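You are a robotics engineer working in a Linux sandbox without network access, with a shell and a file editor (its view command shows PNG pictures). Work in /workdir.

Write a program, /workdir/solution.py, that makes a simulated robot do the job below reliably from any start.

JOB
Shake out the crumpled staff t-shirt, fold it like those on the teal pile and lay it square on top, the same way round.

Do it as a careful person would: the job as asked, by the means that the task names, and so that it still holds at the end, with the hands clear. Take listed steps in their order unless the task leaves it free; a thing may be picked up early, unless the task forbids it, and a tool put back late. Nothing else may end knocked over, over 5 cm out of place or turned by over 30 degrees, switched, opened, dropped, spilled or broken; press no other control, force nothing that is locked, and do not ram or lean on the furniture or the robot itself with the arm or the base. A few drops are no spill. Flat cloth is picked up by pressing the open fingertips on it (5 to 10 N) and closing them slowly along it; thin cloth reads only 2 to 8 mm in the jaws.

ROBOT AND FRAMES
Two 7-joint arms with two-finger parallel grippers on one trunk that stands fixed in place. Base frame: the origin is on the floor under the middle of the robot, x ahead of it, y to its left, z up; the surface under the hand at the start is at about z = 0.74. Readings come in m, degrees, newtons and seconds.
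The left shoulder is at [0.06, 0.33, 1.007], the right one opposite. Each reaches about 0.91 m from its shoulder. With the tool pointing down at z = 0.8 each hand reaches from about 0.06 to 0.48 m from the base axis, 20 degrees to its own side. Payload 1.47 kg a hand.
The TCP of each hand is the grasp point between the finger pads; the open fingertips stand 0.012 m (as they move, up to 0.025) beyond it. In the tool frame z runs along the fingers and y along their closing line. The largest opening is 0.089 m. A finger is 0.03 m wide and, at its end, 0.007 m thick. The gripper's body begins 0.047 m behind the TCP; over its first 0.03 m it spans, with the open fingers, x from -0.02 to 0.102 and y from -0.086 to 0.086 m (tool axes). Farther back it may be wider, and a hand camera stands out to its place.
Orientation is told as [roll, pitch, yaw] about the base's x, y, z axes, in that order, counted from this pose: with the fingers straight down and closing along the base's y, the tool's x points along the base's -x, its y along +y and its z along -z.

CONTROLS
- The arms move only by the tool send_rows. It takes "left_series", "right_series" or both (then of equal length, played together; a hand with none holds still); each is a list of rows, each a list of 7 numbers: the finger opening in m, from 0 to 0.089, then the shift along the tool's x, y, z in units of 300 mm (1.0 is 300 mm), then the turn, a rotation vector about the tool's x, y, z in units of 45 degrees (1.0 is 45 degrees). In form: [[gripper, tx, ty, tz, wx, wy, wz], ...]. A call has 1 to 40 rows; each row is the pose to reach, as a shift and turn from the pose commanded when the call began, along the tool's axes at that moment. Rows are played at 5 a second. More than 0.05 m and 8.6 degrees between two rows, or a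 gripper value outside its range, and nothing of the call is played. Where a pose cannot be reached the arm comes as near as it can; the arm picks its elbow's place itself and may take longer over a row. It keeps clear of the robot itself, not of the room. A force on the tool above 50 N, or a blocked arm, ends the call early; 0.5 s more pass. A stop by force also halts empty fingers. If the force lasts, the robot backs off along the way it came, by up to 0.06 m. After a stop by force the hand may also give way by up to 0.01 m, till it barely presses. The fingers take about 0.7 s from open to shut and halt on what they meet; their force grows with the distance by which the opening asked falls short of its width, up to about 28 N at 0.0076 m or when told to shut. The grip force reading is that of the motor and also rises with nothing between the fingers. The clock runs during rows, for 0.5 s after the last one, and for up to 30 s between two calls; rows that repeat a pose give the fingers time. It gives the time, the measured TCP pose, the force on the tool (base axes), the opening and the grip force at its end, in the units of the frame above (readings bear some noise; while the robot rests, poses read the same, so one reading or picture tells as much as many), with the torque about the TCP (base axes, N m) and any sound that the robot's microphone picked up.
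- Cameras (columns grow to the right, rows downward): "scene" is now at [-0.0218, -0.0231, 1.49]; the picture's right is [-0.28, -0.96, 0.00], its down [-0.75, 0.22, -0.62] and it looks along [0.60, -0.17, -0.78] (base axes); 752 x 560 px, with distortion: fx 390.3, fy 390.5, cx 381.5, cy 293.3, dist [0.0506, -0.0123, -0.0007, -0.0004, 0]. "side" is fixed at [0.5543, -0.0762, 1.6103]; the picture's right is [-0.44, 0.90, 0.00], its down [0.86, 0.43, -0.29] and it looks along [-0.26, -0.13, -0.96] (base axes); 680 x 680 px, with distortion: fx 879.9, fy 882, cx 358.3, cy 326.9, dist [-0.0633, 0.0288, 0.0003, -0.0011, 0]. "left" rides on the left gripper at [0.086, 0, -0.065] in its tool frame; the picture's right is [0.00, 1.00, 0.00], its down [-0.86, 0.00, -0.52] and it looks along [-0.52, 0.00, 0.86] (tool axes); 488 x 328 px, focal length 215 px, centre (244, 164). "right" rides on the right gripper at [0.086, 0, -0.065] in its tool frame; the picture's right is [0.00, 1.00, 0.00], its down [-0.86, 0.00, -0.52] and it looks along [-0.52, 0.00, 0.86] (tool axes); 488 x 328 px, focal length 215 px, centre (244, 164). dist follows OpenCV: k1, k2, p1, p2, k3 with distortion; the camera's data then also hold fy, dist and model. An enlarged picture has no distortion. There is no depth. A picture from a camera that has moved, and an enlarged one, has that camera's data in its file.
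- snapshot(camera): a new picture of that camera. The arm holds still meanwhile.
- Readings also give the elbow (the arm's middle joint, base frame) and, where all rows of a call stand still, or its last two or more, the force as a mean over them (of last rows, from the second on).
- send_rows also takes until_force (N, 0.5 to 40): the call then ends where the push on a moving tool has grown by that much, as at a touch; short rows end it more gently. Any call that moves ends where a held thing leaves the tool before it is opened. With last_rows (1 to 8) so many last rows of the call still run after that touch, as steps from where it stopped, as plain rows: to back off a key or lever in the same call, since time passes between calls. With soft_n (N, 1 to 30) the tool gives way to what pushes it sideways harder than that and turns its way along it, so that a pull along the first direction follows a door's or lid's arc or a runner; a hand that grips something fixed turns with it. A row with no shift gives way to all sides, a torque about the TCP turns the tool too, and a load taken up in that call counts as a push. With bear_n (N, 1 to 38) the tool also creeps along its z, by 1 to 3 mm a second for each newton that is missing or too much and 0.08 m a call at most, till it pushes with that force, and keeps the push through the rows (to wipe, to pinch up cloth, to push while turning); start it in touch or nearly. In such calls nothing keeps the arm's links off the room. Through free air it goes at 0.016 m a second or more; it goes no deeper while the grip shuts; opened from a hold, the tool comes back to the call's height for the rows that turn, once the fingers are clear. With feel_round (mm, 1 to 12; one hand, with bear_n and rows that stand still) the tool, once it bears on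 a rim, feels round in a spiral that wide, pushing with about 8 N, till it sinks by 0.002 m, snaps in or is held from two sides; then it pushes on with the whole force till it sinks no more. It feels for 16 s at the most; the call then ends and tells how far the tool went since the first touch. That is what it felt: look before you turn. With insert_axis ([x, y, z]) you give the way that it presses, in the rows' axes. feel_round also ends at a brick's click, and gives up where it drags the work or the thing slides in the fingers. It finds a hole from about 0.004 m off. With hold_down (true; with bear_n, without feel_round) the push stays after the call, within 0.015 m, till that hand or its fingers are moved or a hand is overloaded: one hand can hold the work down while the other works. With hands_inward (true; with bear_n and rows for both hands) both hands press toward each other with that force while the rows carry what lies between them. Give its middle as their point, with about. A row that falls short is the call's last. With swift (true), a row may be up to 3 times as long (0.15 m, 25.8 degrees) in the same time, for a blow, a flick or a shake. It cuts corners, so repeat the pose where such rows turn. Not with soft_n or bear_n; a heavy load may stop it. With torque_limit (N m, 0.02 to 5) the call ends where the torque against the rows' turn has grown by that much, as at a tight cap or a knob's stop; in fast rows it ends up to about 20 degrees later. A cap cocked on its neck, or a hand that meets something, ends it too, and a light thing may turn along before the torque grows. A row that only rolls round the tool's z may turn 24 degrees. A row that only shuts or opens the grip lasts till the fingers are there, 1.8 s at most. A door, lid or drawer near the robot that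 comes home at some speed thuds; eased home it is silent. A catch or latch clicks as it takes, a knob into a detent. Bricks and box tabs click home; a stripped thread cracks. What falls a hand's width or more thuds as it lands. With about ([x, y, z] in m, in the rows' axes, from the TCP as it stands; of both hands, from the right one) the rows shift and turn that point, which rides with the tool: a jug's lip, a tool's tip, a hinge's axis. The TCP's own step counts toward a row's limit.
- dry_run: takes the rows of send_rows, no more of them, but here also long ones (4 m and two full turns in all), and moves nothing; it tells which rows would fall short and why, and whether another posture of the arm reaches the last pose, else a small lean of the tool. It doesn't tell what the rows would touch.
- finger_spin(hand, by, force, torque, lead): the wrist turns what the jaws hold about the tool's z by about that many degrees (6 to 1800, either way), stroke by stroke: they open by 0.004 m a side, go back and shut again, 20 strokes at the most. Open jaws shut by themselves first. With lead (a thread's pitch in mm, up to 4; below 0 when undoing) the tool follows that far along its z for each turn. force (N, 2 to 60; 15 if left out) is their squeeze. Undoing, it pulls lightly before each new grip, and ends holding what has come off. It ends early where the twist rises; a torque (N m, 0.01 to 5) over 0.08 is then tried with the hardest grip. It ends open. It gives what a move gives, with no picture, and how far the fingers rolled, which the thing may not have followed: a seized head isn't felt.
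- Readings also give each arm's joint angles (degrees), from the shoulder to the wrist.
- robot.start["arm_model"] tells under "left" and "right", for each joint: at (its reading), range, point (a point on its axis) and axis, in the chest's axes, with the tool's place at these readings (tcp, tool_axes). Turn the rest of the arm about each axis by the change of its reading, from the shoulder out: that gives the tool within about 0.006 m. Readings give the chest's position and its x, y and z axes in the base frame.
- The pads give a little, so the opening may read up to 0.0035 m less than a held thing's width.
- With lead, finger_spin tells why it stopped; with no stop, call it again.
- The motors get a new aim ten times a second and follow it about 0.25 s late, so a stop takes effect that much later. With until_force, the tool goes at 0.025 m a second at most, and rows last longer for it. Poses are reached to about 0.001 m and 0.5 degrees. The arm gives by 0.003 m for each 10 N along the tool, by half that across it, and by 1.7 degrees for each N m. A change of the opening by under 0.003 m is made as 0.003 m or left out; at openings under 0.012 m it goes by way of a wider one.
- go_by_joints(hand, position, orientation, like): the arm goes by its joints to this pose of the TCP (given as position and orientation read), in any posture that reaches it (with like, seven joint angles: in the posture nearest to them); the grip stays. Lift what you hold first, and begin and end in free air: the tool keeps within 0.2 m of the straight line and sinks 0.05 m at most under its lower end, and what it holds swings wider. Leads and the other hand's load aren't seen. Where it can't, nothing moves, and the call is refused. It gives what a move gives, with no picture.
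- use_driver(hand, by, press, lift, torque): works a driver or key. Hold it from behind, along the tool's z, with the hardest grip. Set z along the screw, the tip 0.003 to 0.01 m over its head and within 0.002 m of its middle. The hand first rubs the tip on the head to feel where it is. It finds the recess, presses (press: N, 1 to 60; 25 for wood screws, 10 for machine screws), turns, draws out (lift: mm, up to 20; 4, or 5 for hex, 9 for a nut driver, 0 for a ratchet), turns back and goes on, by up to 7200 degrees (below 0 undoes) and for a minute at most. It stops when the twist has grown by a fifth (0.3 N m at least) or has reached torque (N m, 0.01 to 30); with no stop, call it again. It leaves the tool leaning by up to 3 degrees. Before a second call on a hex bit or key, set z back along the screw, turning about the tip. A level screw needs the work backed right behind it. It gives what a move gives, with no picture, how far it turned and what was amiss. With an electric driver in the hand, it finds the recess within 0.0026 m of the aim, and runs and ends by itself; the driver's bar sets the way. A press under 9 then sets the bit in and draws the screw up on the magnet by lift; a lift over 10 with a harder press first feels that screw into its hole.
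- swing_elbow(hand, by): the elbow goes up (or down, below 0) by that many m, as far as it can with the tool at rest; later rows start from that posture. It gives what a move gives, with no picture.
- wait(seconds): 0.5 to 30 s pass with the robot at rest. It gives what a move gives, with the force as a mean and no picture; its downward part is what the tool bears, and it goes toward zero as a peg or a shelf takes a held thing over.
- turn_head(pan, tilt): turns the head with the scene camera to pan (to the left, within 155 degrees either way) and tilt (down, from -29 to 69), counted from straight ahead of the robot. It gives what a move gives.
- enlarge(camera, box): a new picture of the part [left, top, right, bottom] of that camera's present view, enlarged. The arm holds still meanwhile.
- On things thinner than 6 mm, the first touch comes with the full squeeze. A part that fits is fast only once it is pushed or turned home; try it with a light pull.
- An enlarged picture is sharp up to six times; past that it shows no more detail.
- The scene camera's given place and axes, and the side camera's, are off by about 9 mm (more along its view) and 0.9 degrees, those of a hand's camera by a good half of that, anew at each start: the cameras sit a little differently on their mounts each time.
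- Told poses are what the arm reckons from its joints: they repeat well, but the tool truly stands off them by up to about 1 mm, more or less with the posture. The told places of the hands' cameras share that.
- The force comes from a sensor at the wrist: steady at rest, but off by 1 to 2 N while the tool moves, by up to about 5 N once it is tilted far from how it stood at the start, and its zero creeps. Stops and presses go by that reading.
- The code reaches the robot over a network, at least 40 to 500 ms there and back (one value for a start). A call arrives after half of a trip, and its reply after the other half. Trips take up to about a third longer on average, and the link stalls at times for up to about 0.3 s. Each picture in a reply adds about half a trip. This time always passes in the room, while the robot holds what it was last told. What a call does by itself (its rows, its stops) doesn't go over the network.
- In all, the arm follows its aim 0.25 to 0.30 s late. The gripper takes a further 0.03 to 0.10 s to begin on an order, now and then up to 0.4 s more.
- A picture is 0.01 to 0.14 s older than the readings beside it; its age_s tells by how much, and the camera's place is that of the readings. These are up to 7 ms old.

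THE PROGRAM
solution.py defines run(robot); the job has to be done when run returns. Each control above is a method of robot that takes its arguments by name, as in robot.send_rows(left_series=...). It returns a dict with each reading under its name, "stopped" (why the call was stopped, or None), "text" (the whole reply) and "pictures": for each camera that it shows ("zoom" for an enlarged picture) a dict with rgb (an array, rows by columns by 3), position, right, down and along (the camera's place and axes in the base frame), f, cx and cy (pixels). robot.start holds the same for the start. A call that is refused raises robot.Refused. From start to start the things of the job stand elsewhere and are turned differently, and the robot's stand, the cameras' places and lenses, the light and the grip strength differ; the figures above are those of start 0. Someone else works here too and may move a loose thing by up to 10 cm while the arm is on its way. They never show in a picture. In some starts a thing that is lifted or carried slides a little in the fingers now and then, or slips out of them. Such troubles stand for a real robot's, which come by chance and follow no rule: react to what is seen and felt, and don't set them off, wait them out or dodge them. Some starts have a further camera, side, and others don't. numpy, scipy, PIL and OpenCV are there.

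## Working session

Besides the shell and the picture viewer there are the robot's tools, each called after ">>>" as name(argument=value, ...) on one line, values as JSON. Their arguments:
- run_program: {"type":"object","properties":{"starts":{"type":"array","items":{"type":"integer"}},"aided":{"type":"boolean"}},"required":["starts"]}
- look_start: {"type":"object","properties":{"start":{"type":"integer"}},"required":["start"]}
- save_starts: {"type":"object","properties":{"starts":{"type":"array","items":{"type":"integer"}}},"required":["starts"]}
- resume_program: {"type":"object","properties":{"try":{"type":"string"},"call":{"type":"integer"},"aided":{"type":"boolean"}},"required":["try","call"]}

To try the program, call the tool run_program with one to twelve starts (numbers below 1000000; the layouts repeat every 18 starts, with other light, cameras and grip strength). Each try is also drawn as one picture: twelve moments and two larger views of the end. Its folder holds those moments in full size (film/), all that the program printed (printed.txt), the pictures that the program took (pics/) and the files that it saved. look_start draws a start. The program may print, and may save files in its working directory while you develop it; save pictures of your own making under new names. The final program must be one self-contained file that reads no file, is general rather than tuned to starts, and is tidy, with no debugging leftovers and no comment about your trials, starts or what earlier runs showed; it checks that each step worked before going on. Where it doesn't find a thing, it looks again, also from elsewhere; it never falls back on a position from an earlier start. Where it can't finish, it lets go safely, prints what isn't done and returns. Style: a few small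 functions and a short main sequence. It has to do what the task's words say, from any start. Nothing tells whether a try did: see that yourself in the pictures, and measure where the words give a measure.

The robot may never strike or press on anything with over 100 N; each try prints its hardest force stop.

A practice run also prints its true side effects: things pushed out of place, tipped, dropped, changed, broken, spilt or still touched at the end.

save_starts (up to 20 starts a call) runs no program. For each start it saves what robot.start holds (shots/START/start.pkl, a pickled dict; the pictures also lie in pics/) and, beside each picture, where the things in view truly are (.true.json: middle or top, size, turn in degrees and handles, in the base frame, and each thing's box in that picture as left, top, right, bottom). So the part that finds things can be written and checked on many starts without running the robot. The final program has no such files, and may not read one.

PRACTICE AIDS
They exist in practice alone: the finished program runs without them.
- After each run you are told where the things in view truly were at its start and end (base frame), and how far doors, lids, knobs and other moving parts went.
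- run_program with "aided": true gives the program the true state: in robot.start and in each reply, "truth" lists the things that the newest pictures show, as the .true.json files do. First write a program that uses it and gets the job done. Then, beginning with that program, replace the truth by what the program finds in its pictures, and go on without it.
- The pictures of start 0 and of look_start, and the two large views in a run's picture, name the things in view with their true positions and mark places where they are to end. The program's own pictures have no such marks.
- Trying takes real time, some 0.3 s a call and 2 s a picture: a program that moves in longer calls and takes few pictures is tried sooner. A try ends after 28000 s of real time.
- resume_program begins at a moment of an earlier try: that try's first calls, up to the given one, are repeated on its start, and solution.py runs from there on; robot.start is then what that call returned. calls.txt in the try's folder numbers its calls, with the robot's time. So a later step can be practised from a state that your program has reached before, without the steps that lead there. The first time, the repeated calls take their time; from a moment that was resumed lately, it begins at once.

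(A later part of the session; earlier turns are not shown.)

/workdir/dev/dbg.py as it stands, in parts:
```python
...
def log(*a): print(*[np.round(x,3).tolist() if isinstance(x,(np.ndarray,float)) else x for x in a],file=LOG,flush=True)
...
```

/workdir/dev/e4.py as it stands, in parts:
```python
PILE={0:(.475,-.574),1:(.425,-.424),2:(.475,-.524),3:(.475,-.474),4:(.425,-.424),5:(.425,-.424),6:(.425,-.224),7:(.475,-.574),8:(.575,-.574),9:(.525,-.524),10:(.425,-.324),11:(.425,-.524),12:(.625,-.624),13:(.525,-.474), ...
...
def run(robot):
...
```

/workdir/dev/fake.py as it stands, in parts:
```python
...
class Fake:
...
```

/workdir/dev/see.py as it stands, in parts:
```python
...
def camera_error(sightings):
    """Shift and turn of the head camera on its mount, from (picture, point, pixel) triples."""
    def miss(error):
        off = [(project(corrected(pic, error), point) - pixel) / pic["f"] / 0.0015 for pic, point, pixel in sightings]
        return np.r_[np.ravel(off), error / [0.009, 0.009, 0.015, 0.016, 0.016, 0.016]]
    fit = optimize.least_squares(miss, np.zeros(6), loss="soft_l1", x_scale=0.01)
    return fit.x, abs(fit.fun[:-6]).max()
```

```bash
cd /workdir && ls && cat dev/head.py dev/see.py dev/rig.py
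```

```text
__pycache__
dev
pics
runs
shots
solution.py
start0
import cv2
import numpy as np
from scipy import interpolate, ndimage, optimize
from scipy.spatial.transform import Rotation as Rot, Slerp

HANDS = ("left", "right")
SIDE = {"left": 1, "right": -1}
SHOULDER = {hand: np.array([0.06, 0.33 * SIDE[hand], 1.007]) for hand in HANDS}
DOWN = np.diag([-1.0, 1.0, -1.0])
FINGERTIP = 0.024

# ---------------------------------------------------------------- seeing
CELL = 0.002
MAP_X, MAP_Y = np.meshgrid(np.arange(0.1, 1.15, CELL), np.arange(-0.95, 0.95, CELL), indexing="ij")
HALF_OUTLINE = np.array([(0, 0.017), (0.04, 0.013), (0.076, 0.0), (0.096, 0.023), (0.203, 0.061),
                         (0.351, 0.167), (0.277, 0.302), (0.234, 0.284), (0.233, 0.66)])


def project(pic, points):
    d = np.asarray(points) - pic["position"]
    depth = np.maximum(d @ pic["along"], 1e-3)
    x, y = d @ pic["right"] / depth, d @ pic["down"] / depth
    if pic.get("dist") is not None:
        k1, k2, p1, p2, k3 = pic["dist"]
        r2 = np.minimum(x * x + y * y, 3)
        k = 1 + r2 * (k1 + r2 * (k2 + r2 * k3))
        x, y = x * k + 2 * p1 * x * y + p2 * (r2 + 2 * x * x), y * k + 2 * p2 * x * y + p1 * (r2 + 2 * y * y)
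    return np.stack([pic["f"] * x + pic["cx"], pic.get("fy", pic["f"]) * y + pic["cy"]], -1)


def corrected(pic, error):
    axes = np.stack([pic["right"], pic["down"], pic["along"]], 1)
    right, down, along = (axes @ Rot.from_rotvec(error[3:]).as_matrix()).T
    return dict(pic, position=pic["position"] + axes @ error[:3], right=right, down=down, along=along)


def top_view(pic, z):
    uv = project(pic, np.stack([MAP_X, MAP_Y, np.full_like(MAP_X, z)], -1)).astype(np.float32)
    return cv2.remap(np.ascontiguousarray(pic["rgb"]), uv, None, cv2.INTER_LINEAR).astype(np.float32)


def tint(rgb):
    rgb = cv2.GaussianBlur(rgb.astype(np.float32), (0, 0), 0.8)
    return (rgb[..., 1] - rgb[..., 0]) / (rgb[..., 1] + rgb[..., 0] + 20)


def places(mask):
    return np.stack([MAP_X[mask], MAP_Y[mask]], 1)


def sample(image, points):
    points = np.asarray(points)
    index = [(points[..., 0] - MAP_X[0, 0]) / CELL, (points[..., 1] - MAP_Y[0, 0]) / CELL]
    return ndimage.map_coordinates(image.astype(np.float32), np.reshape(index, (2, -1)), order=1, mode="nearest").reshape(points.shape[:-1])


def signed_distance(mask):
    return (ndimage.distance_transform_edt(~mask) - ndimage.distance_transform_edt(mask) + mask - 0.5) * CELL


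def blobs(mask, least):
    labels, n = ndimage.label(ndimage.binary_opening(mask, iterations=1))
    sizes = np.bincount(labels.ravel())[1:] * CELL ** 2
    return [ndimage.binary_fill_holes(labels == i + 1) for i in np.argsort(-sizes) if sizes[i] > least]


def unit(degrees):
    return np.stack([np.cos(np.radians(degrees)), np.sin(np.radians(degrees))], -1)


def heading(v):
    return np.degrees(np.arctan2(v[1], v[0]))


def on_table(frame, uv):
    """frame = (x, y, heading of v); u points 90 degrees to the left of v."""
    uv = np.asarray(uv, float)
    return frame[:2] + uv[..., :1] * unit(frame[2] + 90) + uv[..., 1:] * unit(frame[2])


def outline_points(width):
    half = HALF_OUTLINE[:6]
    u = np.arange(-width, width + 1e-6, 0.005)
    return np.stack([u, np.interp(abs(u), *half.T)], 1)


def fit_shoulders(mask, width):
    """Frame of the collar whose shoulder line, out to +-width, best follows the outline; and its misfit."""
    dist = signed_distance(mask).astype(np.float32)
    line = outline_points(width)
    probes = np.vstack([line, line + (0, 0.03), line - (0, 0.03)])
    wanted = np.repeat([0, -0.025, 0.025], len(line))
    weight = np.r_[np.where(abs(line[:, 0]) < 0.11, 2.0, 1.0), np.full(2 * len(line), 0.3)]
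    edge = places(mask & ~ndimage.binary_erosion(mask))[::3] 
    tries = np.array([(*p, a) for p in edge for a in range(0, 360, 4)], float)
    tries[:, :2] -= 0.017 * unit(tries[:, 2])
    pts = tries[:, None, :2] + line[::4, :1] * unit(tries[:, None, 2] + 90) + line[::4, 1:] * unit(tries[:, None, 2])
    rough = np.minimum(abs(sample(dist, pts)), 0.02).mean(1) + (sample(dist, tries[:, :2] + 0.08 * unit(tries[:, 2])) > 0)
    fits = []
    for start in tries[np.argsort(rough)[:40]]:
        def miss(f):
            return weight * (np.clip(sample(dist, on_table(f, probes)), -0.025, 0.025) - wanted)
        fit = optimize.least_squares(miss, start, x_scale=[0.01, 0.01, 3], diff_step=None, loss="soft_l1", f_scale=0.004, max_nfev=15,
                                     jac=lambda f: np.stack([(miss(f + e) - miss(f - e)) / (2 * e.sum()) for e in np.diag([0.001, 0.001, 0.3])], 1))
        fits.append((abs(fit.fun).sum() / weight.sum(), fit.x))
    misfit, frame = min(fits, key=lambda f: f[0])
    return frame, misfit


def finger_offset(pic, tcp, axes, opening):
    """Where the fingertips are seen in an enlarged picture, less where they should be, in pixels; and how clearly."""
    tip = 0.012 - 0.042 + np.sqrt(0.055 ** 2 - (opening / 2 - 0.009) ** 2) - 0.001
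    grey = np.log(cv2.GaussianBlur(pic["rgb"].astype(np.float32).mean(2), (0, 0), 1) + 25)
    shapes = []
    for length in (0.02, 0.035):
        shape = np.zeros(grey.shape, np.uint8)
        for side in (1, -1):
            box = [(x, side * (opening / 2 + y), tip - z) for x in (-0.015, 0.015) for y in (0, 0.007) for z in (0, length)]
            cv2.fillConvexPoly(shape, cv2.convexHull(np.round(project(pic, tcp + box @ axes.T)).astype(np.int32)), 1)
        shapes.append(shape)
    disc = cv2.getStructuringElement(cv2.MORPH_ELLIPSE, (11, 11))
    outside = (cv2.dilate(shapes[0], disc) > shapes[1]).astype(np.float32)
    inside = (shapes[0] > cv2.erode(shapes[1], disc)).astype(np.float32)
    x, y, w, h = cv2.boundingRect((outside + inside).astype(np.uint8))
    kernel = (outside / outside.sum() - inside / inside.sum())[y:y + h, x:x + w]
    _, contrast, _, at = cv2.minMaxLoc(cv2.matchTemplate(grey, kernel, cv2.TM_CCORR))
    return np.subtract(at, (x, y)), contrast


def camera_error(sightings):
    """Shift and turn of the head camera on its mount, from (picture, point, pixel) triples."""
    def miss(error):
        off = [(project(corrected(pic, error), point) - pixel) / pic["f"] / 0.0015 for pic, point, pixel in sightings]
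        return np.r_[np.ravel(off), error / [0.009, 0.009, 0.015, 0.016, 0.016, 0.016]]
    fit = optimize.least_squares(miss, np.zeros(6), loss="soft_l1", x_scale=0.01)
    return fit.x, abs(fit.fun[:-6]).max()

# ---------------------------------------------------------------- moving
class Setback(Exception):
    """A step did not work; the shirt has to be looked at afresh."""


def lean_for(hand, tip):
    """Least forward lean of the tool, in radians, with which the arm reaches this fingertip point."""
    lean = np.radians(np.arange(0, 130, 0.25))
    z = np.stack([np.sin(lean), 0 * lean, -np.cos(lean)], 1)
    to_shoulder = SHOULDER[hand] - (tip - (0.247 + FINGERTIP) * z)
    along = (to_shoulder * z).sum(1)
    wrist = np.hypot(along, np.linalg.norm(to_shoulder - along[:, None] * z, axis=1) - 0.076)
    limit = max(np.interp(tip[2], [0.8, 1.1], [0.635, 0.59]), wrist.min() + 0.012)
    return lean[np.argmax(wrist <= limit)]


def tool_pose(hand, state):
    axes = Rot.from_euler("zy", [np.radians(state[3]), -lean_for(hand, state[:3])]) * Rot.from_matrix(DOWN)
    return state[:3] - FINGERTIP * axes.as_matrix()[:, 2], axes


def bearing(hand, point):
    return heading(np.asarray(point)[:2] - SHOULDER[hand][:2])


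class Rig:
    """The robot, steered by a state (fingertip x, y, z, yaw, opening) for each hand."""

    def __init__(self, robot):
        self.robot, self.reading = robot, robot.start
        self.state = {}
        self.camera_error = np.zeros(6)

    def call(self, name, **arguments):
        reply = getattr(self.robot, name)(**arguments)
        if "left_position" in reply:
            self.reading = reply
        return reply

    def pose(self, hand):
        turn = Rot.from_euler("xyz", self.reading[hand + "_orientation"], degrees=True)
        return np.array(self.reading[hand + "_position"]), turn * Rot.from_matrix(DOWN)

    def tip(self, hand):
        tcp, axes = self.pose(hand)
        return tcp + FINGERTIP * axes.as_matrix()[:, 2]

    def holds(self, hand):
        return self.reading[hand + "_opening"] > 0.001

    def play(self, paths, **options):
        """Send absolute poses (tcp, axes, opening); True if the call was stopped early."""
        for first in range(0, len(next(iter(paths.values()))), 40):
            series = {}
            for hand, path in paths.items():
                origin, axes = self.pose(hand)
                series[hand + "_series"] = [
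                    [float(opening), *(axes.inv().apply(tcp - origin) / 0.3).tolist(),
                     *((axes.inv() * turn).as_rotvec() / (np.pi / 4)).tolist()]
                    for tcp, turn, opening in path[first:first + 40]]
            stopped = self.call("send_rows", **series, **options)["stopped"]
            if stopped:
                for hand in paths:
                    self.state[hand][:3] = self.tip(hand)
                if "until_force" not in options or "as was asked" not in stopped:
                    raise Setback(stopped)
                return True
        return False

    def move(self, ways, step=0.046, hold=0, **options):
        """Go through waypoints in straight lines, the hands in step. None or a short waypoint keeps a value."""
        paths = {hand: [(*self.pose(hand), self.state[hand][4])] for hand in ways}
        for leg in range(max(map(len, ways.values()))):
            ends = {}
            for hand, way in ways.items():
                goal = list(way[min(leg, len(way) - 1)]) + [None] * 5
                ends[hand] = np.array([old if new is None else new for old, new in zip(self.state[hand], goal)])
            rows = self.rows_between(ends, {hand: path[-1] for hand, path in paths.items()}, step, options.get("swift"))
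            for hand in ways:
                paths[hand] += rows[hand]
            self.state.update(ends)
        return self.play({hand: path[1:] + path[-1:] * hold for hand, path in paths.items()}, **options)

    def rows_between(self, ends, firsts, step, swift):
        """Poses from the present states to the ends, spaced evenly within the limits of a row."""
        share = np.linspace(0, 1, 61)
        curves, effort = {}, np.full(60, 1e-6)
        for hand, end in ends.items():
            states = np.linspace(self.state[hand], end, 61)
            poses = [firsts[hand][:2]] + [tool_pose(hand, state) for state in states[1:]]
            tcps, turns = np.array([p[0] for p in poses]), Rot.concatenate([p[1] for p in poses])
            curves[hand] = interpolate.interp1d(share, np.c_[tcps, states[:, 4]], axis=0), Slerp(share, turns)
            effort = np.max([effort, np.linalg.norm(np.diff(tcps, axis=0), axis=1) / step,
                             (turns[:-1].inv() * turns[1:]).magnitude() / np.radians(23 if swift else 7.8)], 0)
        total = np.r_[0, np.cumsum(effort)]
        at = np.interp(np.linspace(0, total[-1], int(np.ceil(total[-1])) + 1)[1:], total, share)
        return {hand: [(line(t)[:3], turn(t), np.clip(line(t)[3], 0, 0.089)) for t in at]
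                for hand, (line, turn) in curves.items()}

    def grip(self, hands, openings, **options):
        self.play({hand: [(*self.pose(hand), opening) for opening in openings] for hand in hands}, **options)
        for hand in hands:
            self.state[hand][[0, 1, 2, 4]] = *self.tip(hand), openings[-1]

    def home(self):
        for hand, side in SIDE.items():
            self.call("go_by_joints", hand=hand, position=[0.35, 0.45 * side, 1.1], orientation=[0, 0, 180],
                      like=[-22 * side, -33, 0, 125, 0, 90, -22 * side])
            self.state[hand] = np.array([*self.tip(hand), 180, 0.089])

    def park(self, hands=HANDS):
        self.move({hand: [(None, None, max(self.state[hand][2], 0.88)),
                          (0.22, 0.6 * SIDE[hand], 1.08, 180 + 30 * SIDE[hand], 0.05)] for hand in hands})

    def look(self):
        return corrected(self.call("snapshot", camera="scene")["pictures"]["scene"], self.camera_error)

    def zoom(self, pic, point, half_width):
        u, v = project(pic, point)
        box = [int(u - half_width), int(v - 0.75 * half_width), int(u + half_width), int(v + 0.75 * half_width)]
        return self.call("enlarge", camera="scene", box=box)["pictures"]["zoom"]
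```

```bash
cd /workdir && cat dev/steps.py dev/dbg.py dev/e4.py dev/fake.py dev/kv.py
```

```text
# ---------------------------------------------------------------- steps
TABLE_Z = 0.74


def calibrate(rig, pic):
    sightings = []
    for x, y in ((0.34, 0.2), (0.58, 0.2)):
        rig.move({hand: [(x, y * side, 0.93, 180 + 25 * side, 0.089)] for hand, side in SIDE.items()})
        for hand in HANDS:
            tcp, axes = rig.pose(hand)
            zoom = rig.zoom(pic, rig.tip(hand), 60)
            pickle.dump((zoom, tcp, axes.as_matrix(), rig.reading[hand + "_opening"]), open(f"cal{_T[1]}.pkl", "wb"))
            offset, contrast = finger_offset(zoom, tcp, axes.as_matrix(), rig.reading[hand + "_opening"])
            log("cal", offset, contrast)
            if contrast > 0.5:
                sightings.append((zoom, rig.tip(hand), project(zoom, rig.tip(hand)) + offset))
    rig.camera_error, miss = camera_error(sightings)
    log("camera", rig.camera_error, miss, len(sightings))


def jaw_yaw(hand, point, closing):
    """Yaw whose jaws close along the given heading, or across the lean where the tool has to lean."""
    if lean_for(hand, np.array([*point, TABLE_Z])) > 0:
        return 180
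    middle = 180 + bearing(hand, point)
    return middle + (closing - middle) % 180 - 90


def pinch(rig, spots, width=0.05, z=TABLE_Z + 0.012):
    rig.move({hand: [(*point, z + 0.08, yaw, width), (None, None, z)] for hand, (point, yaw) in spots.items()})
    rig.grip(spots, [width] * 4 + [width * 0.66, width * 0.33, 0], bear_n=7)
    if not all(map(rig.holds, spots)):
        raise Setback("the pinch caught nothing")


def loose_tip(mask):
    disc = cv2.getStructuringElement(cv2.MORPH_ELLIPSE, (41, 41))
    core = cv2.morphologyEx(mask.astype(np.uint8), cv2.MORPH_OPEN, disc) > 0
    out = ndimage.distance_transform_edt(~core)[mask]
    return inside_tip(mask, places(mask)[np.argmax(out)])


def inside_tip(mask, tip, depth=0.022):
    points = places(mask)
    inward = points[np.linalg.norm(points - tip, axis=1) < 0.05].mean(0) - tip
    return tip + depth * inward / np.linalg.norm(inward), heading(inward)

# ---- development logging
import time, pickle, traceback
LOG=open('log.txt','w')
def log(*a): print(*[np.round(x,3).tolist() if isinstance(x,(np.ndarray,float)) else x for x in a],file=LOG,flush=True)
_call=Rig.call; _T=[time.time(),0]
def _dcall(s,name,**kw):
    r=_call(s,name,**kw); _T[1]+=1; q=s.reading
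    log(_T[1],name,q.get('clock'),'r%.0f'%(time.time()-_T[0]),*[f"| {h[0]} {np.round(s.tip(h),3).tolist()} F{q[h+'_force']} o{q[h+'_opening']}" for h in HANDS],(r.get('stopped') or '')[:90]); _T[0]=time.time()
    for l in r['text'].split('\n'):
        if 'short' in l or 'reach' in l: log('   !!',l,q['left_joint angles'],q['right_joint angles'])
    if r.get('truth'): s.truth=r['truth']
    if name=='snapshot' and r.get('truth'):
        for S in r['truth']:
            if 'staff' in S['name']: log('   TRUE',S['own_corners'],S['neck'],S['lies_open'],S['top_z'])
    return r
Rig.call=_dcall
def keep(tag,pic):
    log('KEEP',tag); d=dict(pic); d['rgb']=cv2.imencode('.png',np.ascontiguousarray(pic['rgb']))[1]; pickle.dump(d,open(f'k{_T[1]:03d}_{tag}.pkl','wb')); return pic
STARTS={(0.4569,0.073):0,(0.3449,0.1854):1,(0.3851,0.0704):2,(0.3614,0.1512):3,(0.3714,0.1234):4,(0.4282,0.1746):5,(0.3982,0.4795):6,(0.3902,0.0342):7,(0.4612,0.0351):8,(0.456,0.0787):9,(0.4315,0.3147):10,(0.3777,0.1041):11,(0.4627,0.0031):12,(0.3735,0.1177):13,(0.4405,0.1426):14,(0.4532,0.0929):15,(0.3973,0.3301):16,(0.4547,0.088):17}
def layout(robot): return min(STARTS.items(),key=lambda kv:np.hypot(*np.subtract(kv[0],robot.start['left_position'][:2])))[1]
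PILE={0:(.475,-.574),1:(.425,-.424),2:(.475,-.524),3:(.475,-.474),4:(.425,-.424),5:(.425,-.424),6:(.425,-.224),7:(.475,-.574),8:(.575,-.574),9:(.525,-.524),10:(.425,-.324),11:(.425,-.524),12:(.625,-.624),13:(.525,-.474),16:(.425,-.324),17:(.575,-.574)}
def see_shirt(g,tag,py):
    m=tint(top_view(keep(tag,g.look()),0.744))>0.06
    return blobs(m&(MAP_Y>py+0.165),0.005)[0]
def both(*pts): return {h:[(p[0],None if p[1] is None else p[1]+SIDE[h]*p[2],*p[3:]) for p in pts] for h in HANDS}
def run(robot):
    g=Rig(robot); k=layout(robot); px,py=PILE[k]; xe=px-0.235; yc=py+0.59; Z=TABLE_Z
    va,vb,vc={5:(0,0,0),4:(0,1,0),1:(1,0,0),11:(1,1,0),6:(0,0,0),16:(1,0,0),3:(0,0,1),2:(0,1,1),13:(1,0,1),9:(1,1,1),8:(0,0,1),12:(1,0,1)}[k]
    try:
        g.home(); g.call('turn_head',pan=0,tilt=56); calibrate(g,g.look()); g.park()
        m=see_shirt(g,'heap',py); p,a=loose_tip(m); log('tip',p,a)
        pinch(g,{'left':(p,jaw_yaw('left',p,a+90))})
        xr=max(xe+0.17,0.45); y0=yc-0.27
        g.move({'left':[(None,None,0.95),(xr,y0+0.2,1.3,180),(xr,y0,1.5)]},hold=3)
        g.move({'left':[(xr,y0+0.6,0.9)]})
        m=see_shirt(g,'rope',py); P=places(m); p,a=inside_tip(m,P[np.argmax(np.linalg.norm(P-g.tip('left')[:2],axis=1))]); log('end',p,a)
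        pinch(g,{'right':(p,jaw_yaw('right',p,a+90))})
        g.move({h:[(None,None,0.9),(xe+0.2,yc+SIDE[h]*0.3,1.27)] for h in HANDS})
        g.move(both((xe+0.2,yc,0.41,1.27)),until_force=4)
        d=(g.tip('left')[1]-g.tip('right')[1])/2-0.008; log('span',2*d)
        g.move(both(*[(xe+0.2+dx,yc,d-0.01,1.27+dz) for dx,dz in ((0.06,0.03),(-0.06,-0.03))*3+((0,0),)]),step=0.14,swift=True)
        x1=min(xe+0.56,0.86)
        g.move(both((max(x1-0.55,xe-0.05,0.3),yc,d,1.24),(x1-0.08,yc,d,Z+0.07),(x1,yc,d,Z+0.015)),step=0.04)
        g.grip(HANDS,[0.06]); g.park()
        m=see_shirt(g,'diag',py); fr,mis=fit_shoulders(m,0.3); log('frame',fr,mis)
        F=0.143; spots={}; goal={}
        for h in HANDS:
            s=SIDE[h]; P=places(m); uv=np.stack([(P-fr[:2])@unit(fr[2]+90),(P-fr[:2])@unit(fr[2])],1)
            want=np.array([s*0.33,0.18] if va==0 else [s*0.30,0.22]); inner=sample(signed_distance(m),P)<-0.016
            i=np.argmin(np.linalg.norm(uv-want,axis=1)+~inner); u,v=uv[i]
            spots[h]=(P[i],jaw_yaw(h,P[i],fr[2]+s*62))
            r=abs(u)-F
            goal[h]=[(*on_table(fr,(s*(F+r*np.cos(t)),v)),Z+0.012+0.016*t/np.pi+0.7*r*np.sin(t)) for t in np.radians([35,70,105,140,180])]
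            log('sleeve',h,uv[i],P[i],spots[h][1])
        pinch(g,spots)
        g.move({'left':goal['left']},step=0.04); g.grip(['left'],[0.05])
        g.move({'left':[(None,None,0.88),(0.3,0.6,1.05,210)],'right':[tuple(g.state['right']),goal['right'][0]]})
        g.move({'right':goal['right'][1:]},step=0.04); g.grip(['right'],[0.05]); g.park()
        m=see_shirt(g,'sleeves',py); f2,mis=fit_shoulders(m,0.125); log('frame2',f2,mis)
        if np.linalg.norm(f2[:2]-fr[:2])<0.06 and abs((f2[2]-fr[2]+180)%360-180)<25: fr=f2
        D=signed_distance(m); us=np.arange(0.08,0.25,0.002); E={}
        for h in HANDS: E[h]=np.median([us[np.argmax(sample(D,on_table(fr,np.c_[SIDE[h]*us,0*us+v]))>0)] for v in (0.08,0.09,0.1)])
        log('edges',E)
        U={h:E[h]-(0.028 if vb==0 else 0.018) for h in HANDS}; half=(U['left']+U['right'])/2
        hd=(fr[2]+180)%360-180; yaw=(270 if vb==0 else 180); v0=0.055 if vb==0 else 0.07
        spots={h:(on_table(fr,(SIDE[h]*U[h],v0)),yaw+hd) for h in HANDS}
        pinch(g,spots,z=Z+0.018)
        ys=max(yc-0.1,0.0); H=0.66-v0+0.015
        mid=(g.tip('left')+g.tip('right'))/2
        def pair(x,y,z,a=0.): return {h:(*(np.array([x,y])+SIDE[h]*half*unit(a+90)),z,yaw+a) for h in HANDS}
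        def go(*ps,**kw): return g.move({h:[p[h] for p in ps] for h in HANDS},**kw)
        q=mid[:2]+0.12*unit(hd)
        go(pair(*mid[:2],Z+0.05,hd),pair(*q,Z+0.3,hd),pair(0.55,(q[1]+ys)/2,Z+0.55,hd/2),pair(0.55,ys,Z+H+0.08))
        keep('hang',g.look()); g.call('snapshot',camera='side')
        go(*[pair(0.55,ys,Z+H+dz) for dz in (0.02,0.1)*3],step=0.14,swift=True,hold=5)
        keep('hang2',g.look())
        if vc==0:
            go(pair(0.8,ys,Z+H+0.02),hold=3)
            go(pair(0.33,ys,Z+0.08),pair(0.27,ys,Z+0.02),step=0.04); g.grip(HANDS,[0.05]); g.park()
            see_shirt(g,'strip',py)
            pinch(g,{h:(np.array([0.275,ys+SIDE[h]*half]),yaw) for h in HANDS},z=Z+0.018)
            go(pair(0.5,ys,Z+0.3),pair(px+0.11+0.05,ys,Z+H+0.05),hold=3)
        xp=px+(0.05 if xe<0.2 else 0)
        xh=xp+0.11; a=0.32
        go(pair(xh+0.02,ys,Z+H+0.02),hold=4)
        go(pair(xh-a,ys,Z+H-a),step=0.035)
        keep('mid',g.look())
        go(pair(xh-a+0.1,ys,Z+H-a-0.03),pair(xp+0.186-v0-0.08,ys,Z+0.11),pair(xp+0.186-v0,ys,Z+0.035),step=0.035)
        g.grip(HANDS,[0.05]); g.park(); pic=keep('draped',g.look())
        keep('dz',corrected(g.zoom(pic,np.array([xp,ys,Z]),120),g.camera_error)); log('target',xp,ys)
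    except Exception as e:
        log(traceback.format_exc()); print('EXC',repr(e)[:150]); keep('exc',g.look())
"""kinematic stand-in: checks row limits only"""
import numpy as np, pickle, json
from scipy.spatial.transform import Rotation as Rot
R0=np.diag([-1.,1.,-1.])
class Fake:
    class Refused(Exception): pass
    def __init__(s,k):
        s.start=pickle.load(open(f'/workdir/shots/{k}/start.pkl','rb')); s.start['truth']=json.load(open(f'/workdir/shots/{k}/pics/000_scene.true.json'))['things']
        s.r=dict(s.start); s.r['text']=''
    def _r(s): return dict(s.r)
    def send_rows(s,left_series=None,right_series=None,swift=False,**kw):
        n=0
        for h,rows in (('left',left_series),('right',right_series)):
            if rows is None: continue
            rows=np.array(rows); n=len(rows); assert 1<=n<=40
            p=np.vstack([[0,0,0],rows[:,1:4]*0.3]); w=Rot.from_rotvec(np.vstack([[0,0,0],rows[:,4:]*np.pi/4])); k=3 if swift else 1
            assert np.linalg.norm(np.diff(p,axis=0),axis=1).max()<=0.05*k,np.linalg.norm(np.diff(p,axis=0),axis=1)
            assert np.degrees((w[:-1].inv()*w[1:]).magnitude()).max()<=8.6*k
            Q=Rot.from_euler('xyz',s.r[h+'_orientation'],degrees=True).as_matrix()@R0
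            s.r[h+'_position']=(np.array(s.r[h+'_position'])+Q@p[-1]).tolist(); s.r[h+'_orientation']=Rot.from_matrix(Q@w[-1].as_matrix()@R0.T).as_euler('xyz',degrees=True).tolist()
            s.r[h+'_opening']=max(rows[-1,0],0.004)
        s.r['clock']=round(s.r['clock']+n*0.2+0.7,1); return s._r()
    def go_by_joints(s,hand,position,orientation,like=None):
        s.r[hand+'_position']=position; s.r[hand+'_orientation']=orientation; return s._r()
    def turn_head(s,**k): return s._r()
    def wait(s,**k): return s._r()
    def snapshot(s,camera): return s._r()
    def enlarge(s,camera,box): r=s._r(); r['pictures']={'zoom':s.r['pictures'][camera]}; return r
"""kv.py RUN "[starts]" tag,tag [opts]: top views of kept pictures -> dev/m.png"""
import sys,glob; sys.path.insert(0,'/workdir/dev')
from geo import *
def kload(f):
    d=pickle.load(open(f,'rb')); d['rgb']=cv2.imdecode(d['rgb'],1); return d
def kv(run,starts,tags,res=0.0028,x0=0.14,x1=0.98,w=1.0,z=0.745,cols=1,raw=(),auto=False,out='/workdir/dev/m.png'):
    rows=[]
    for s in starts:
        row=[]
        for t in tags:
            t0,_,i=t.partition(':'); fs=sorted(glob.glob(f'/workdir/runs/{run}_start{s}/k???_{t0}.pkl')); H=len(np.arange(x1,x0,-res)); W=int(w/res)
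            try: f=fs[int(i or -1)]
            except IndexError: row.append(np.zeros((H,W,3),np.uint8)); continue
            d=kload(f)
            if t0 in raw: im=cv2.resize(d['rgb'],(W,H),interpolation=cv2.INTER_AREA)
            else:
                v=topview(d,z,0.15,1.0,-0.9,0.9,0.01).astype(float); m=(v[...,1]-v[...,0])/(v[...,1]+v[...,0]+20)>0.08
                n,L,st,c=cv2.connectedComponentsWithStats(m.astype(np.uint8)); ok=[j for j in range(1,n) if st[j,4]>150]
                j=min(ok,key=lambda j:c[j,0]) if ok else 0; yc=0.9-(st[j,0]+st[j,2]/2)*0.01; xc=1.0-(st[j,1]+st[j,3]/2)*0.01; dx=xc-(x0+x1)/2 if auto else 0
                im=cv2.resize(topview(d,z,x0+dx,x1+dx,yc-w/2,yc+w/2,res),(W,H))
            im=im[:,:,::-1].copy(); cv2.putText(im,f'{s}:{f.split("/")[-1][1:-4]}',(3,14),0,0.5,(0,255,255),1); row.append(im)
        rows.append(np.hstack(row))
    while len(rows)%cols: rows.append(np.zeros_like(rows[0]))
    cv2.imwrite(out,np.vstack([np.hstack(rows[i:i+cols]) for i in range(0,len(rows),cols)]))
if __name__=='__main__':
    kv(sys.argv[1],eval(sys.argv[2]),sys.argv[3].split(','),**(eval('dict(%s)'%sys.argv[4]) if len(sys.argv)>4 else {}))
```

```bash
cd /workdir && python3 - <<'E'
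s=open('dev/steps.py').read()
s=s.replace('''    rig.camera_error, miss = camera_error(sightings)
    log("camera", rig.camera_error, miss, len(sightings))
''','''    error, miss = camera_error(sightings)
    log("camera", error, miss, len(sightings))
    if abs(error).max() < 0.06:
        rig.camera_error = error
''')
open('dev/steps.py','w').write(s)
E
dev/mk.sh dev/head.py dev/see.py dev/rig.py dev/steps.py dev/dbg.py dev/e4.py
mkdir -p /tmp/w && cd /tmp/w && cat > t.py <<'E'
import sys; sys.path[:0]=['/workdir','/workdir/dev']
import solution as S, fake, numpy as np
S.calibrate=lambda g,p: None
for k in [5,4,1,11,6,16,3,2,13,9,8,12]:
    r=fake.Fake(k)
    def fs(mask,w,k=k):
        px,py=S.PILE[k]; return np.array([px-0.235+0.15,py+0.6,-20.]),0.002
    S.fit_shoulders=fs
    S.run(r); print(k,r.r['clock'])
E
time python3 t.py; grep -c Traceback log.txt
```

```text
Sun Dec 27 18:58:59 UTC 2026
5 117.7
4 116.7
1 115.9
11 115.3
6 119.9
16 118.7
3 93.8
2 92.8
13 94.2
9 94.0
8 95.6
12 97.0
0
real	0m17.751s
user	0m17.204s
sys	0m0.756s
```

>>> run_program(starts=[5,4,1,11,6,16,3,2,13,9,8,12], aided=true)

```text
start 5: the program ran to its end; ended at 13 s after 11 calls; force stops 0; side effects: none; picture: runs/006_start5/film.png
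truly, at the start (base frame, m): teal staff t-shirt middle [0.495, 0.028, 0.782], its own corners (two of the hem, then the upper outer ends) [[0.47, 0.086, 0.742], [0.404, 0.037, 0.741], [0.528, -0.036, 0.741], [0.401, 0.15, 0.741]], the middle of its top edge [0.522, 0.031, 0.748], 13% lying open; folded teal t-shirt middle [0.425, -0.424, 0.769], turned -89.0 degrees; folded teal t-shirt middle [0.431, -0.432, 0.749], turned -91.0 degrees
truly, at the end (base frame, m): teal staff t-shirt middle [0.495, 0.028, 0.782], its own corners (two of the hem, then the upper outer ends) [[0.47, 0.086, 0.742], [0.404, 0.037, 0.741], [0.528, -0.036, 0.741], [0.401, 0.15, 0.741]], the middle of its top edge [0.522, 0.031, 0.748], 13% lying open; folded teal t-shirt middle [0.425, -0.424, 0.769], turned -89.0 degrees; folded teal t-shirt middle [0.431, -0.432, 0.749], turned -91.0 degrees
EXC ValueError('zero-size array to reduction operation maximum which has no identity')

start 4: the program ran to its end; ended at 83 s after 29 calls; force stops 0; side effects: none; picture: runs/006_start4/film.png
truly, at the start (base frame, m): teal staff t-shirt middle [0.467, 0.002, 0.782], its own corners (two of the hem, then the upper outer ends) [[0.433, 0.055, 0.742], [0.376, -0.005, 0.741], [0.511, -0.056, 0.741], [0.354, 0.105, 0.741]], the middle of its top edge [0.494, 0.009, 0.748], 13% lying open; folded teal t-shirt middle [0.425, -0.424, 0.769], turned -89.0 degrees; folded teal t-shirt middle [0.431, -0.432, 0.749], turned -91.0 degrees
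truly, at the end (base frame, m): teal staff t-shirt middle [0.617, 0.154, 0.746], its own corners (two of the hem, then the upper outer ends) [[0.362, 0.408, 0.742], [0.35, -0.05, 0.742], [0.763, -0.149, 0.755], [0.745, 0.486, 0.756]], the middle of its top edge [0.639, 0.14, 0.746], 67% lying open
EXC Setback('the pinch caught nothing')

start 1: the program ran to its end; ended at 92 s after 29 calls; force stops 0; side effects: staff shirt is still touched; picture: runs/006_start1/film.png
truly, at the start (base frame, m): teal staff t-shirt middle [0.449, 0.064, 0.782], its own corners (two of the hem, then the upper outer ends) [[0.41, 0.113, 0.742], [0.36, 0.048, 0.741], [0.498, 0.011, 0.741], [0.326, 0.156, 0.741]], the middle of its top edge [0.475, 0.074, 0.748], 13% lying open; folded teal t-shirt middle [0.425, -0.424, 0.769], turned -89.0 degrees; folded teal t-shirt middle [0.431, -0.432, 0.749], turned -91.0 degrees
truly, at the end (base frame, m): teal staff t-shirt middle [0.693, 0.146, 0.751], its own corners (two of the hem, then the upper outer ends) [[0.487, 0.11, 0.744], [0.753, -0.164, 0.743], [0.724, -0.156, 0.753], [0.743, 0.529, 0.743]], the middle of its top edge [0.628, 0.211, 0.761], 38% lying open; folded teal t-shirt middle [0.425, -0.424, 0.769], turned -89.0 degrees
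EXC Setback('the pinch caught nothing')

start 11: the program ran to its end; ended at 172 s after 58 calls; force stops 0; side effects: none; picture: runs/006_start11/film.png
truly, at the start (base frame, m): teal staff t-shirt middle [0.472, -0.066, 0.782], its own corners (two of the hem, then the upper outer ends) [[0.471, -0.003, 0.742], [0.391, -0.024, 0.741], [0.479, -0.137, 0.741], [0.43, 0.082, 0.741]], the middle of its top edge [0.499, -0.073, 0.748], 13% lying open; folded teal t-shirt middle [0.425, -0.524, 0.769], turned -89.0 degrees; folded teal t-shirt middle [0.431, -0.532, 0.749], turned -91.0 degrees
truly, at the end (base frame, m): teal staff t-shirt middle [0.514, -0.02, 0.757], its own corners (two of the hem, then the upper outer ends) [[0.647, 0.127, 0.747], [0.637, -0.104, 0.745], [0.509, -0.167, 0.747], [0.55, 0.168, 0.748]], the middle of its top edge [0.537, -0.035, 0.75], 26% lying open; folded teal t-shirt middle [0.425, -0.524, 0.769], turned -89.0 degrees; folded teal t-shirt middle [0.431, -0.532, 0.749], turned -91.0 degrees

start 6: the program ran to its end; ended at 88 s after 29 calls; force stops 0; side effects: none; picture: runs/006_start6/film.png
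truly, at the start (base frame, m): teal staff t-shirt middle [0.416, 0.263, 0.782], its own corners (two of the hem, then the upper outer ends) [[0.39, 0.321, 0.742], [0.325, 0.269, 0.741], [0.451, 0.2, 0.741], [0.319, 0.382, 0.741]], the middle of its top edge [0.444, 0.267, 0.748], 13% lying open; folded teal t-shirt middle [0.425, -0.224, 0.769], turned -89.0 degrees; folded teal t-shirt middle [0.431, -0.232, 0.749], turned -91.0 degrees
truly, at the end (base frame, m): teal staff t-shirt middle [0.618, 0.397, 0.746], its own corners (two of the hem, then the upper outer ends) [[0.375, 0.655, 0.742], [0.366, 0.202, 0.742], [0.737, 0.032, 0.762], [0.75, 0.731, 0.749]], the middle of its top edge [0.643, 0.387, 0.746], 68% lying open
EXC Setback('the pinch caught nothing')

start 16: the program ran to its end; ended at 126 s after 42 calls; force stops 1, the hardest at 72 N; side effects: none; picture: runs/006_start16/film.png
truly, at the start (base frame, m): teal staff t-shirt middle [0.493, 0.122, 0.782], its own corners (two of the hem, then the upper outer ends) [[0.459, 0.175, 0.742], [0.402, 0.115, 0.741], [0.536, 0.064, 0.741], [0.38, 0.226, 0.741]], the middle of its top edge [0.52, 0.129, 0.748], 13% lying open; folded teal t-shirt middle [0.425, -0.324, 0.769], turned -89.0 degrees
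truly, at the end (base frame, m): teal staff t-shirt middle [0.622, 0.285, 0.745], its own corners (two of the hem, then the upper outer ends) [[0.361, 0.519, 0.742], [0.353, 0.074, 0.742], [0.738, -0.071, 0.745], [0.755, 0.634, 0.742]], the middle of its top edge [0.631, 0.285, 0.746], 67% lying open
EXC Setback('stopped in row 9 (right hand): the force on the tool passed its limit at 72 N (the readings are from after the stop) (hand on the other arm);

start 3: the program ran to its end; ended at 156 s after 50 calls; force stops 0; side effects: none; picture: runs/006_start3/film.png
truly, at the start (base frame, m): teal staff t-shirt middle [0.511, -0.049, 0.782], its own corners (two of the hem, then the upper outer ends) [[0.499, 0.013, 0.742], [0.424, -0.022, 0.741], [0.53, -0.119, 0.741], [0.445, 0.089, 0.741]], the middle of its top edge [0.539, -0.052, 0.748], 13% lying open; folded teal t-shirt middle [0.475, -0.474, 0.769], turned -89.0 degrees; folded teal t-shirt middle [0.481, -0.482, 0.749], turned -91.0 degrees
truly, at the end (base frame, m): teal staff t-shirt middle [0.494, 0.0, 0.758], its own corners (two of the hem, then the upper outer ends) [[0.633, 0.047, 0.768], [0.674, -0.044, 0.742], [0.406, -0.146, 0.741], [0.501, 0.069, 0.771]], the middle of its top edge [0.582, -0.008, 0.775], 23% lying open; folded teal t-shirt middle [0.475, -0.474, 0.769], turned -89.0 degrees; folded teal t-shirt middle [0.481, -0.482, 0.749], turned -91.0 degrees

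start 2: the program ran to its end; ended at 159 s after 50 calls; force stops 0; side effects: none; picture: runs/006_start2/film.png
truly, at the start (base frame, m): teal staff t-shirt middle [0.503, -0.037, 0.782], its own corners (two of the hem, then the upper outer ends) [[0.492, 0.025, 0.742], [0.417, -0.007, 0.741], [0.52, -0.107, 0.741], [0.44, 0.103, 0.741]], the middle of its top edge [0.53, -0.041, 0.748], 13% lying open; folded teal t-shirt middle [0.475, -0.524, 0.769], turned -89.0 degrees; folded teal t-shirt middle [0.481, -0.532, 0.749], turned -91.0 degrees
truly, at the end (base frame, m): teal staff t-shirt middle [0.495, -0.005, 0.755], its own corners (two of the hem, then the upper outer ends) [[0.659, 0.092, 0.76], [0.607, -0.169, 0.746], [0.455, -0.008, 0.745], [0.484, -0.015, 0.749]], the middle of its top edge [0.532, -0.014, 0.767], 29% lying open; folded teal t-shirt middle [0.475, -0.524, 0.769], turned -89.0 degrees; folded teal t-shirt middle [0.481, -0.532, 0.749], turned -91.0 degrees

start 13: the program ran to its end; ended at 146 s after 50 calls; force stops 0; side effects: none; picture: runs/006_start13/film.png
truly, at the start (base frame, m): teal staff t-shirt middle [0.557, -0.032, 0.782], its own corners (two of the hem, then the upper outer ends) [[0.527, 0.024, 0.742], [0.466, -0.033, 0.741], [0.597, -0.092, 0.741], [0.451, 0.079, 0.741]], the middle of its top edge [0.584, -0.026, 0.748], 13% lying open; folded teal t-shirt middle [0.525, -0.474, 0.769], turned -89.0 degrees; folded teal t-shirt middle [0.531, -0.482, 0.749], turned -91.0 degrees
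truly, at the end (base frame, m): teal staff t-shirt middle [0.545, -0.005, 0.756], its own corners (two of the hem, then the upper outer ends) [[0.681, 0.021, 0.763], [0.725, -0.042, 0.745], [0.447, -0.166, 0.741], [0.493, 0.074, 0.761]], the middle of its top edge [0.632, -0.005, 0.763], 24% lying open

start 9: the program ran to its end; ended at 85 s after 28 calls; force stops 0; side effects: none; picture: runs/006_start9/film.png
truly, at the start (base frame, m): teal staff t-shirt middle [0.536, -0.155, 0.782], its own corners (two of the hem, then the upper outer ends) [[0.505, -0.101, 0.742], [0.445, -0.158, 0.741], [0.577, -0.215, 0.741], [0.429, -0.046, 0.741]], the middle of its top edge [0.563, -0.15, 0.748], 13% lying open; folded teal t-shirt middle [0.525, -0.524, 0.769], turned -89.0 degrees; folded teal t-shirt middle [0.531, -0.532, 0.749], turned -91.0 degrees
truly, at the end (base frame, m): teal staff t-shirt middle [0.694, 0.07, 0.745], its own corners (two of the hem, then the upper outer ends) [[0.349, 0.275, 0.742], [0.394, -0.207, 0.749], [0.845, -0.236, 0.748], [0.829, 0.432, 0.75]], the middle of its top edge [0.717, 0.096, 0.746], 73% lying open
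EXC Setback('stopped in row 18 (left hand): the arm was blocked (hand on the other arm); the commanded pose is now the measured one')

start 8: the program ran to its end; ended at 124 s after 39 calls; force stops 1, the hardest at 52 N; side effects: staff shirt is still touched; picture: runs/006_start8/film.png
truly, at the start (base frame, m): teal staff t-shirt middle [0.634, -0.169, 0.782], its own corners (two of the hem, then the upper outer ends) [[0.621, -0.107, 0.742], [0.547, -0.143, 0.741], [0.655, -0.238, 0.741], [0.565, -0.032, 0.741]], the middle of its top edge [0.662, -0.172, 0.748], 13% lying open; folded teal t-shirt middle [0.575, -0.574, 0.769], turned -89.0 degrees; folded teal t-shirt middle [0.581, -0.582, 0.749], turned -91.0 degrees
truly, at the end (base frame, m): teal staff t-shirt middle [0.604, 0.026, 0.97], its own corners (two of the hem, then the upper outer ends) [[0.576, -0.041, 0.843], [0.716, -0.151, 0.747], [0.655, 0.084, 1.052], [0.587, 0.074, 1.076]], the middle of its top edge [0.564, 0.072, 1.192], 12% lying open
EXC Setback('stopped in row 16 (left hand): the force on the tool passed its limit at 52 N (the readings are from after the stop) (hand on the other arm);

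start 12: the program ran to its end; ended at 85 s after 29 calls; force stops 0; side effects: staff shirt on the floor; picture: runs/006_start12/film.png
truly, at the start (base frame, m): teal staff t-shirt middle [0.654, -0.165, 0.782], its own corners (two of the hem, then the upper outer ends) [[0.649, -0.102, 0.742], [0.57, -0.128, 0.741], [0.664, -0.236, 0.741], [0.604, -0.02, 0.741]], the middle of its top edge [0.68, -0.171, 0.748], 13% lying open; folded teal t-shirt middle [0.625, -0.624, 0.769], turned -89.0 degrees
truly, at the end (base frame, m): teal staff t-shirt middle [0.574, 0.495, 0.034], its own corners (two of the hem, then the upper outer ends) [[0.59, 0.463, 0.074], [0.507, 0.685, 0.008], [0.558, 0.59, 0.034], [0.603, 0.481, 0.001]], the middle of its top edge [0.449, 0.359, 0.004], 18% lying open
EXC Setback('the pinch caught nothing')
```

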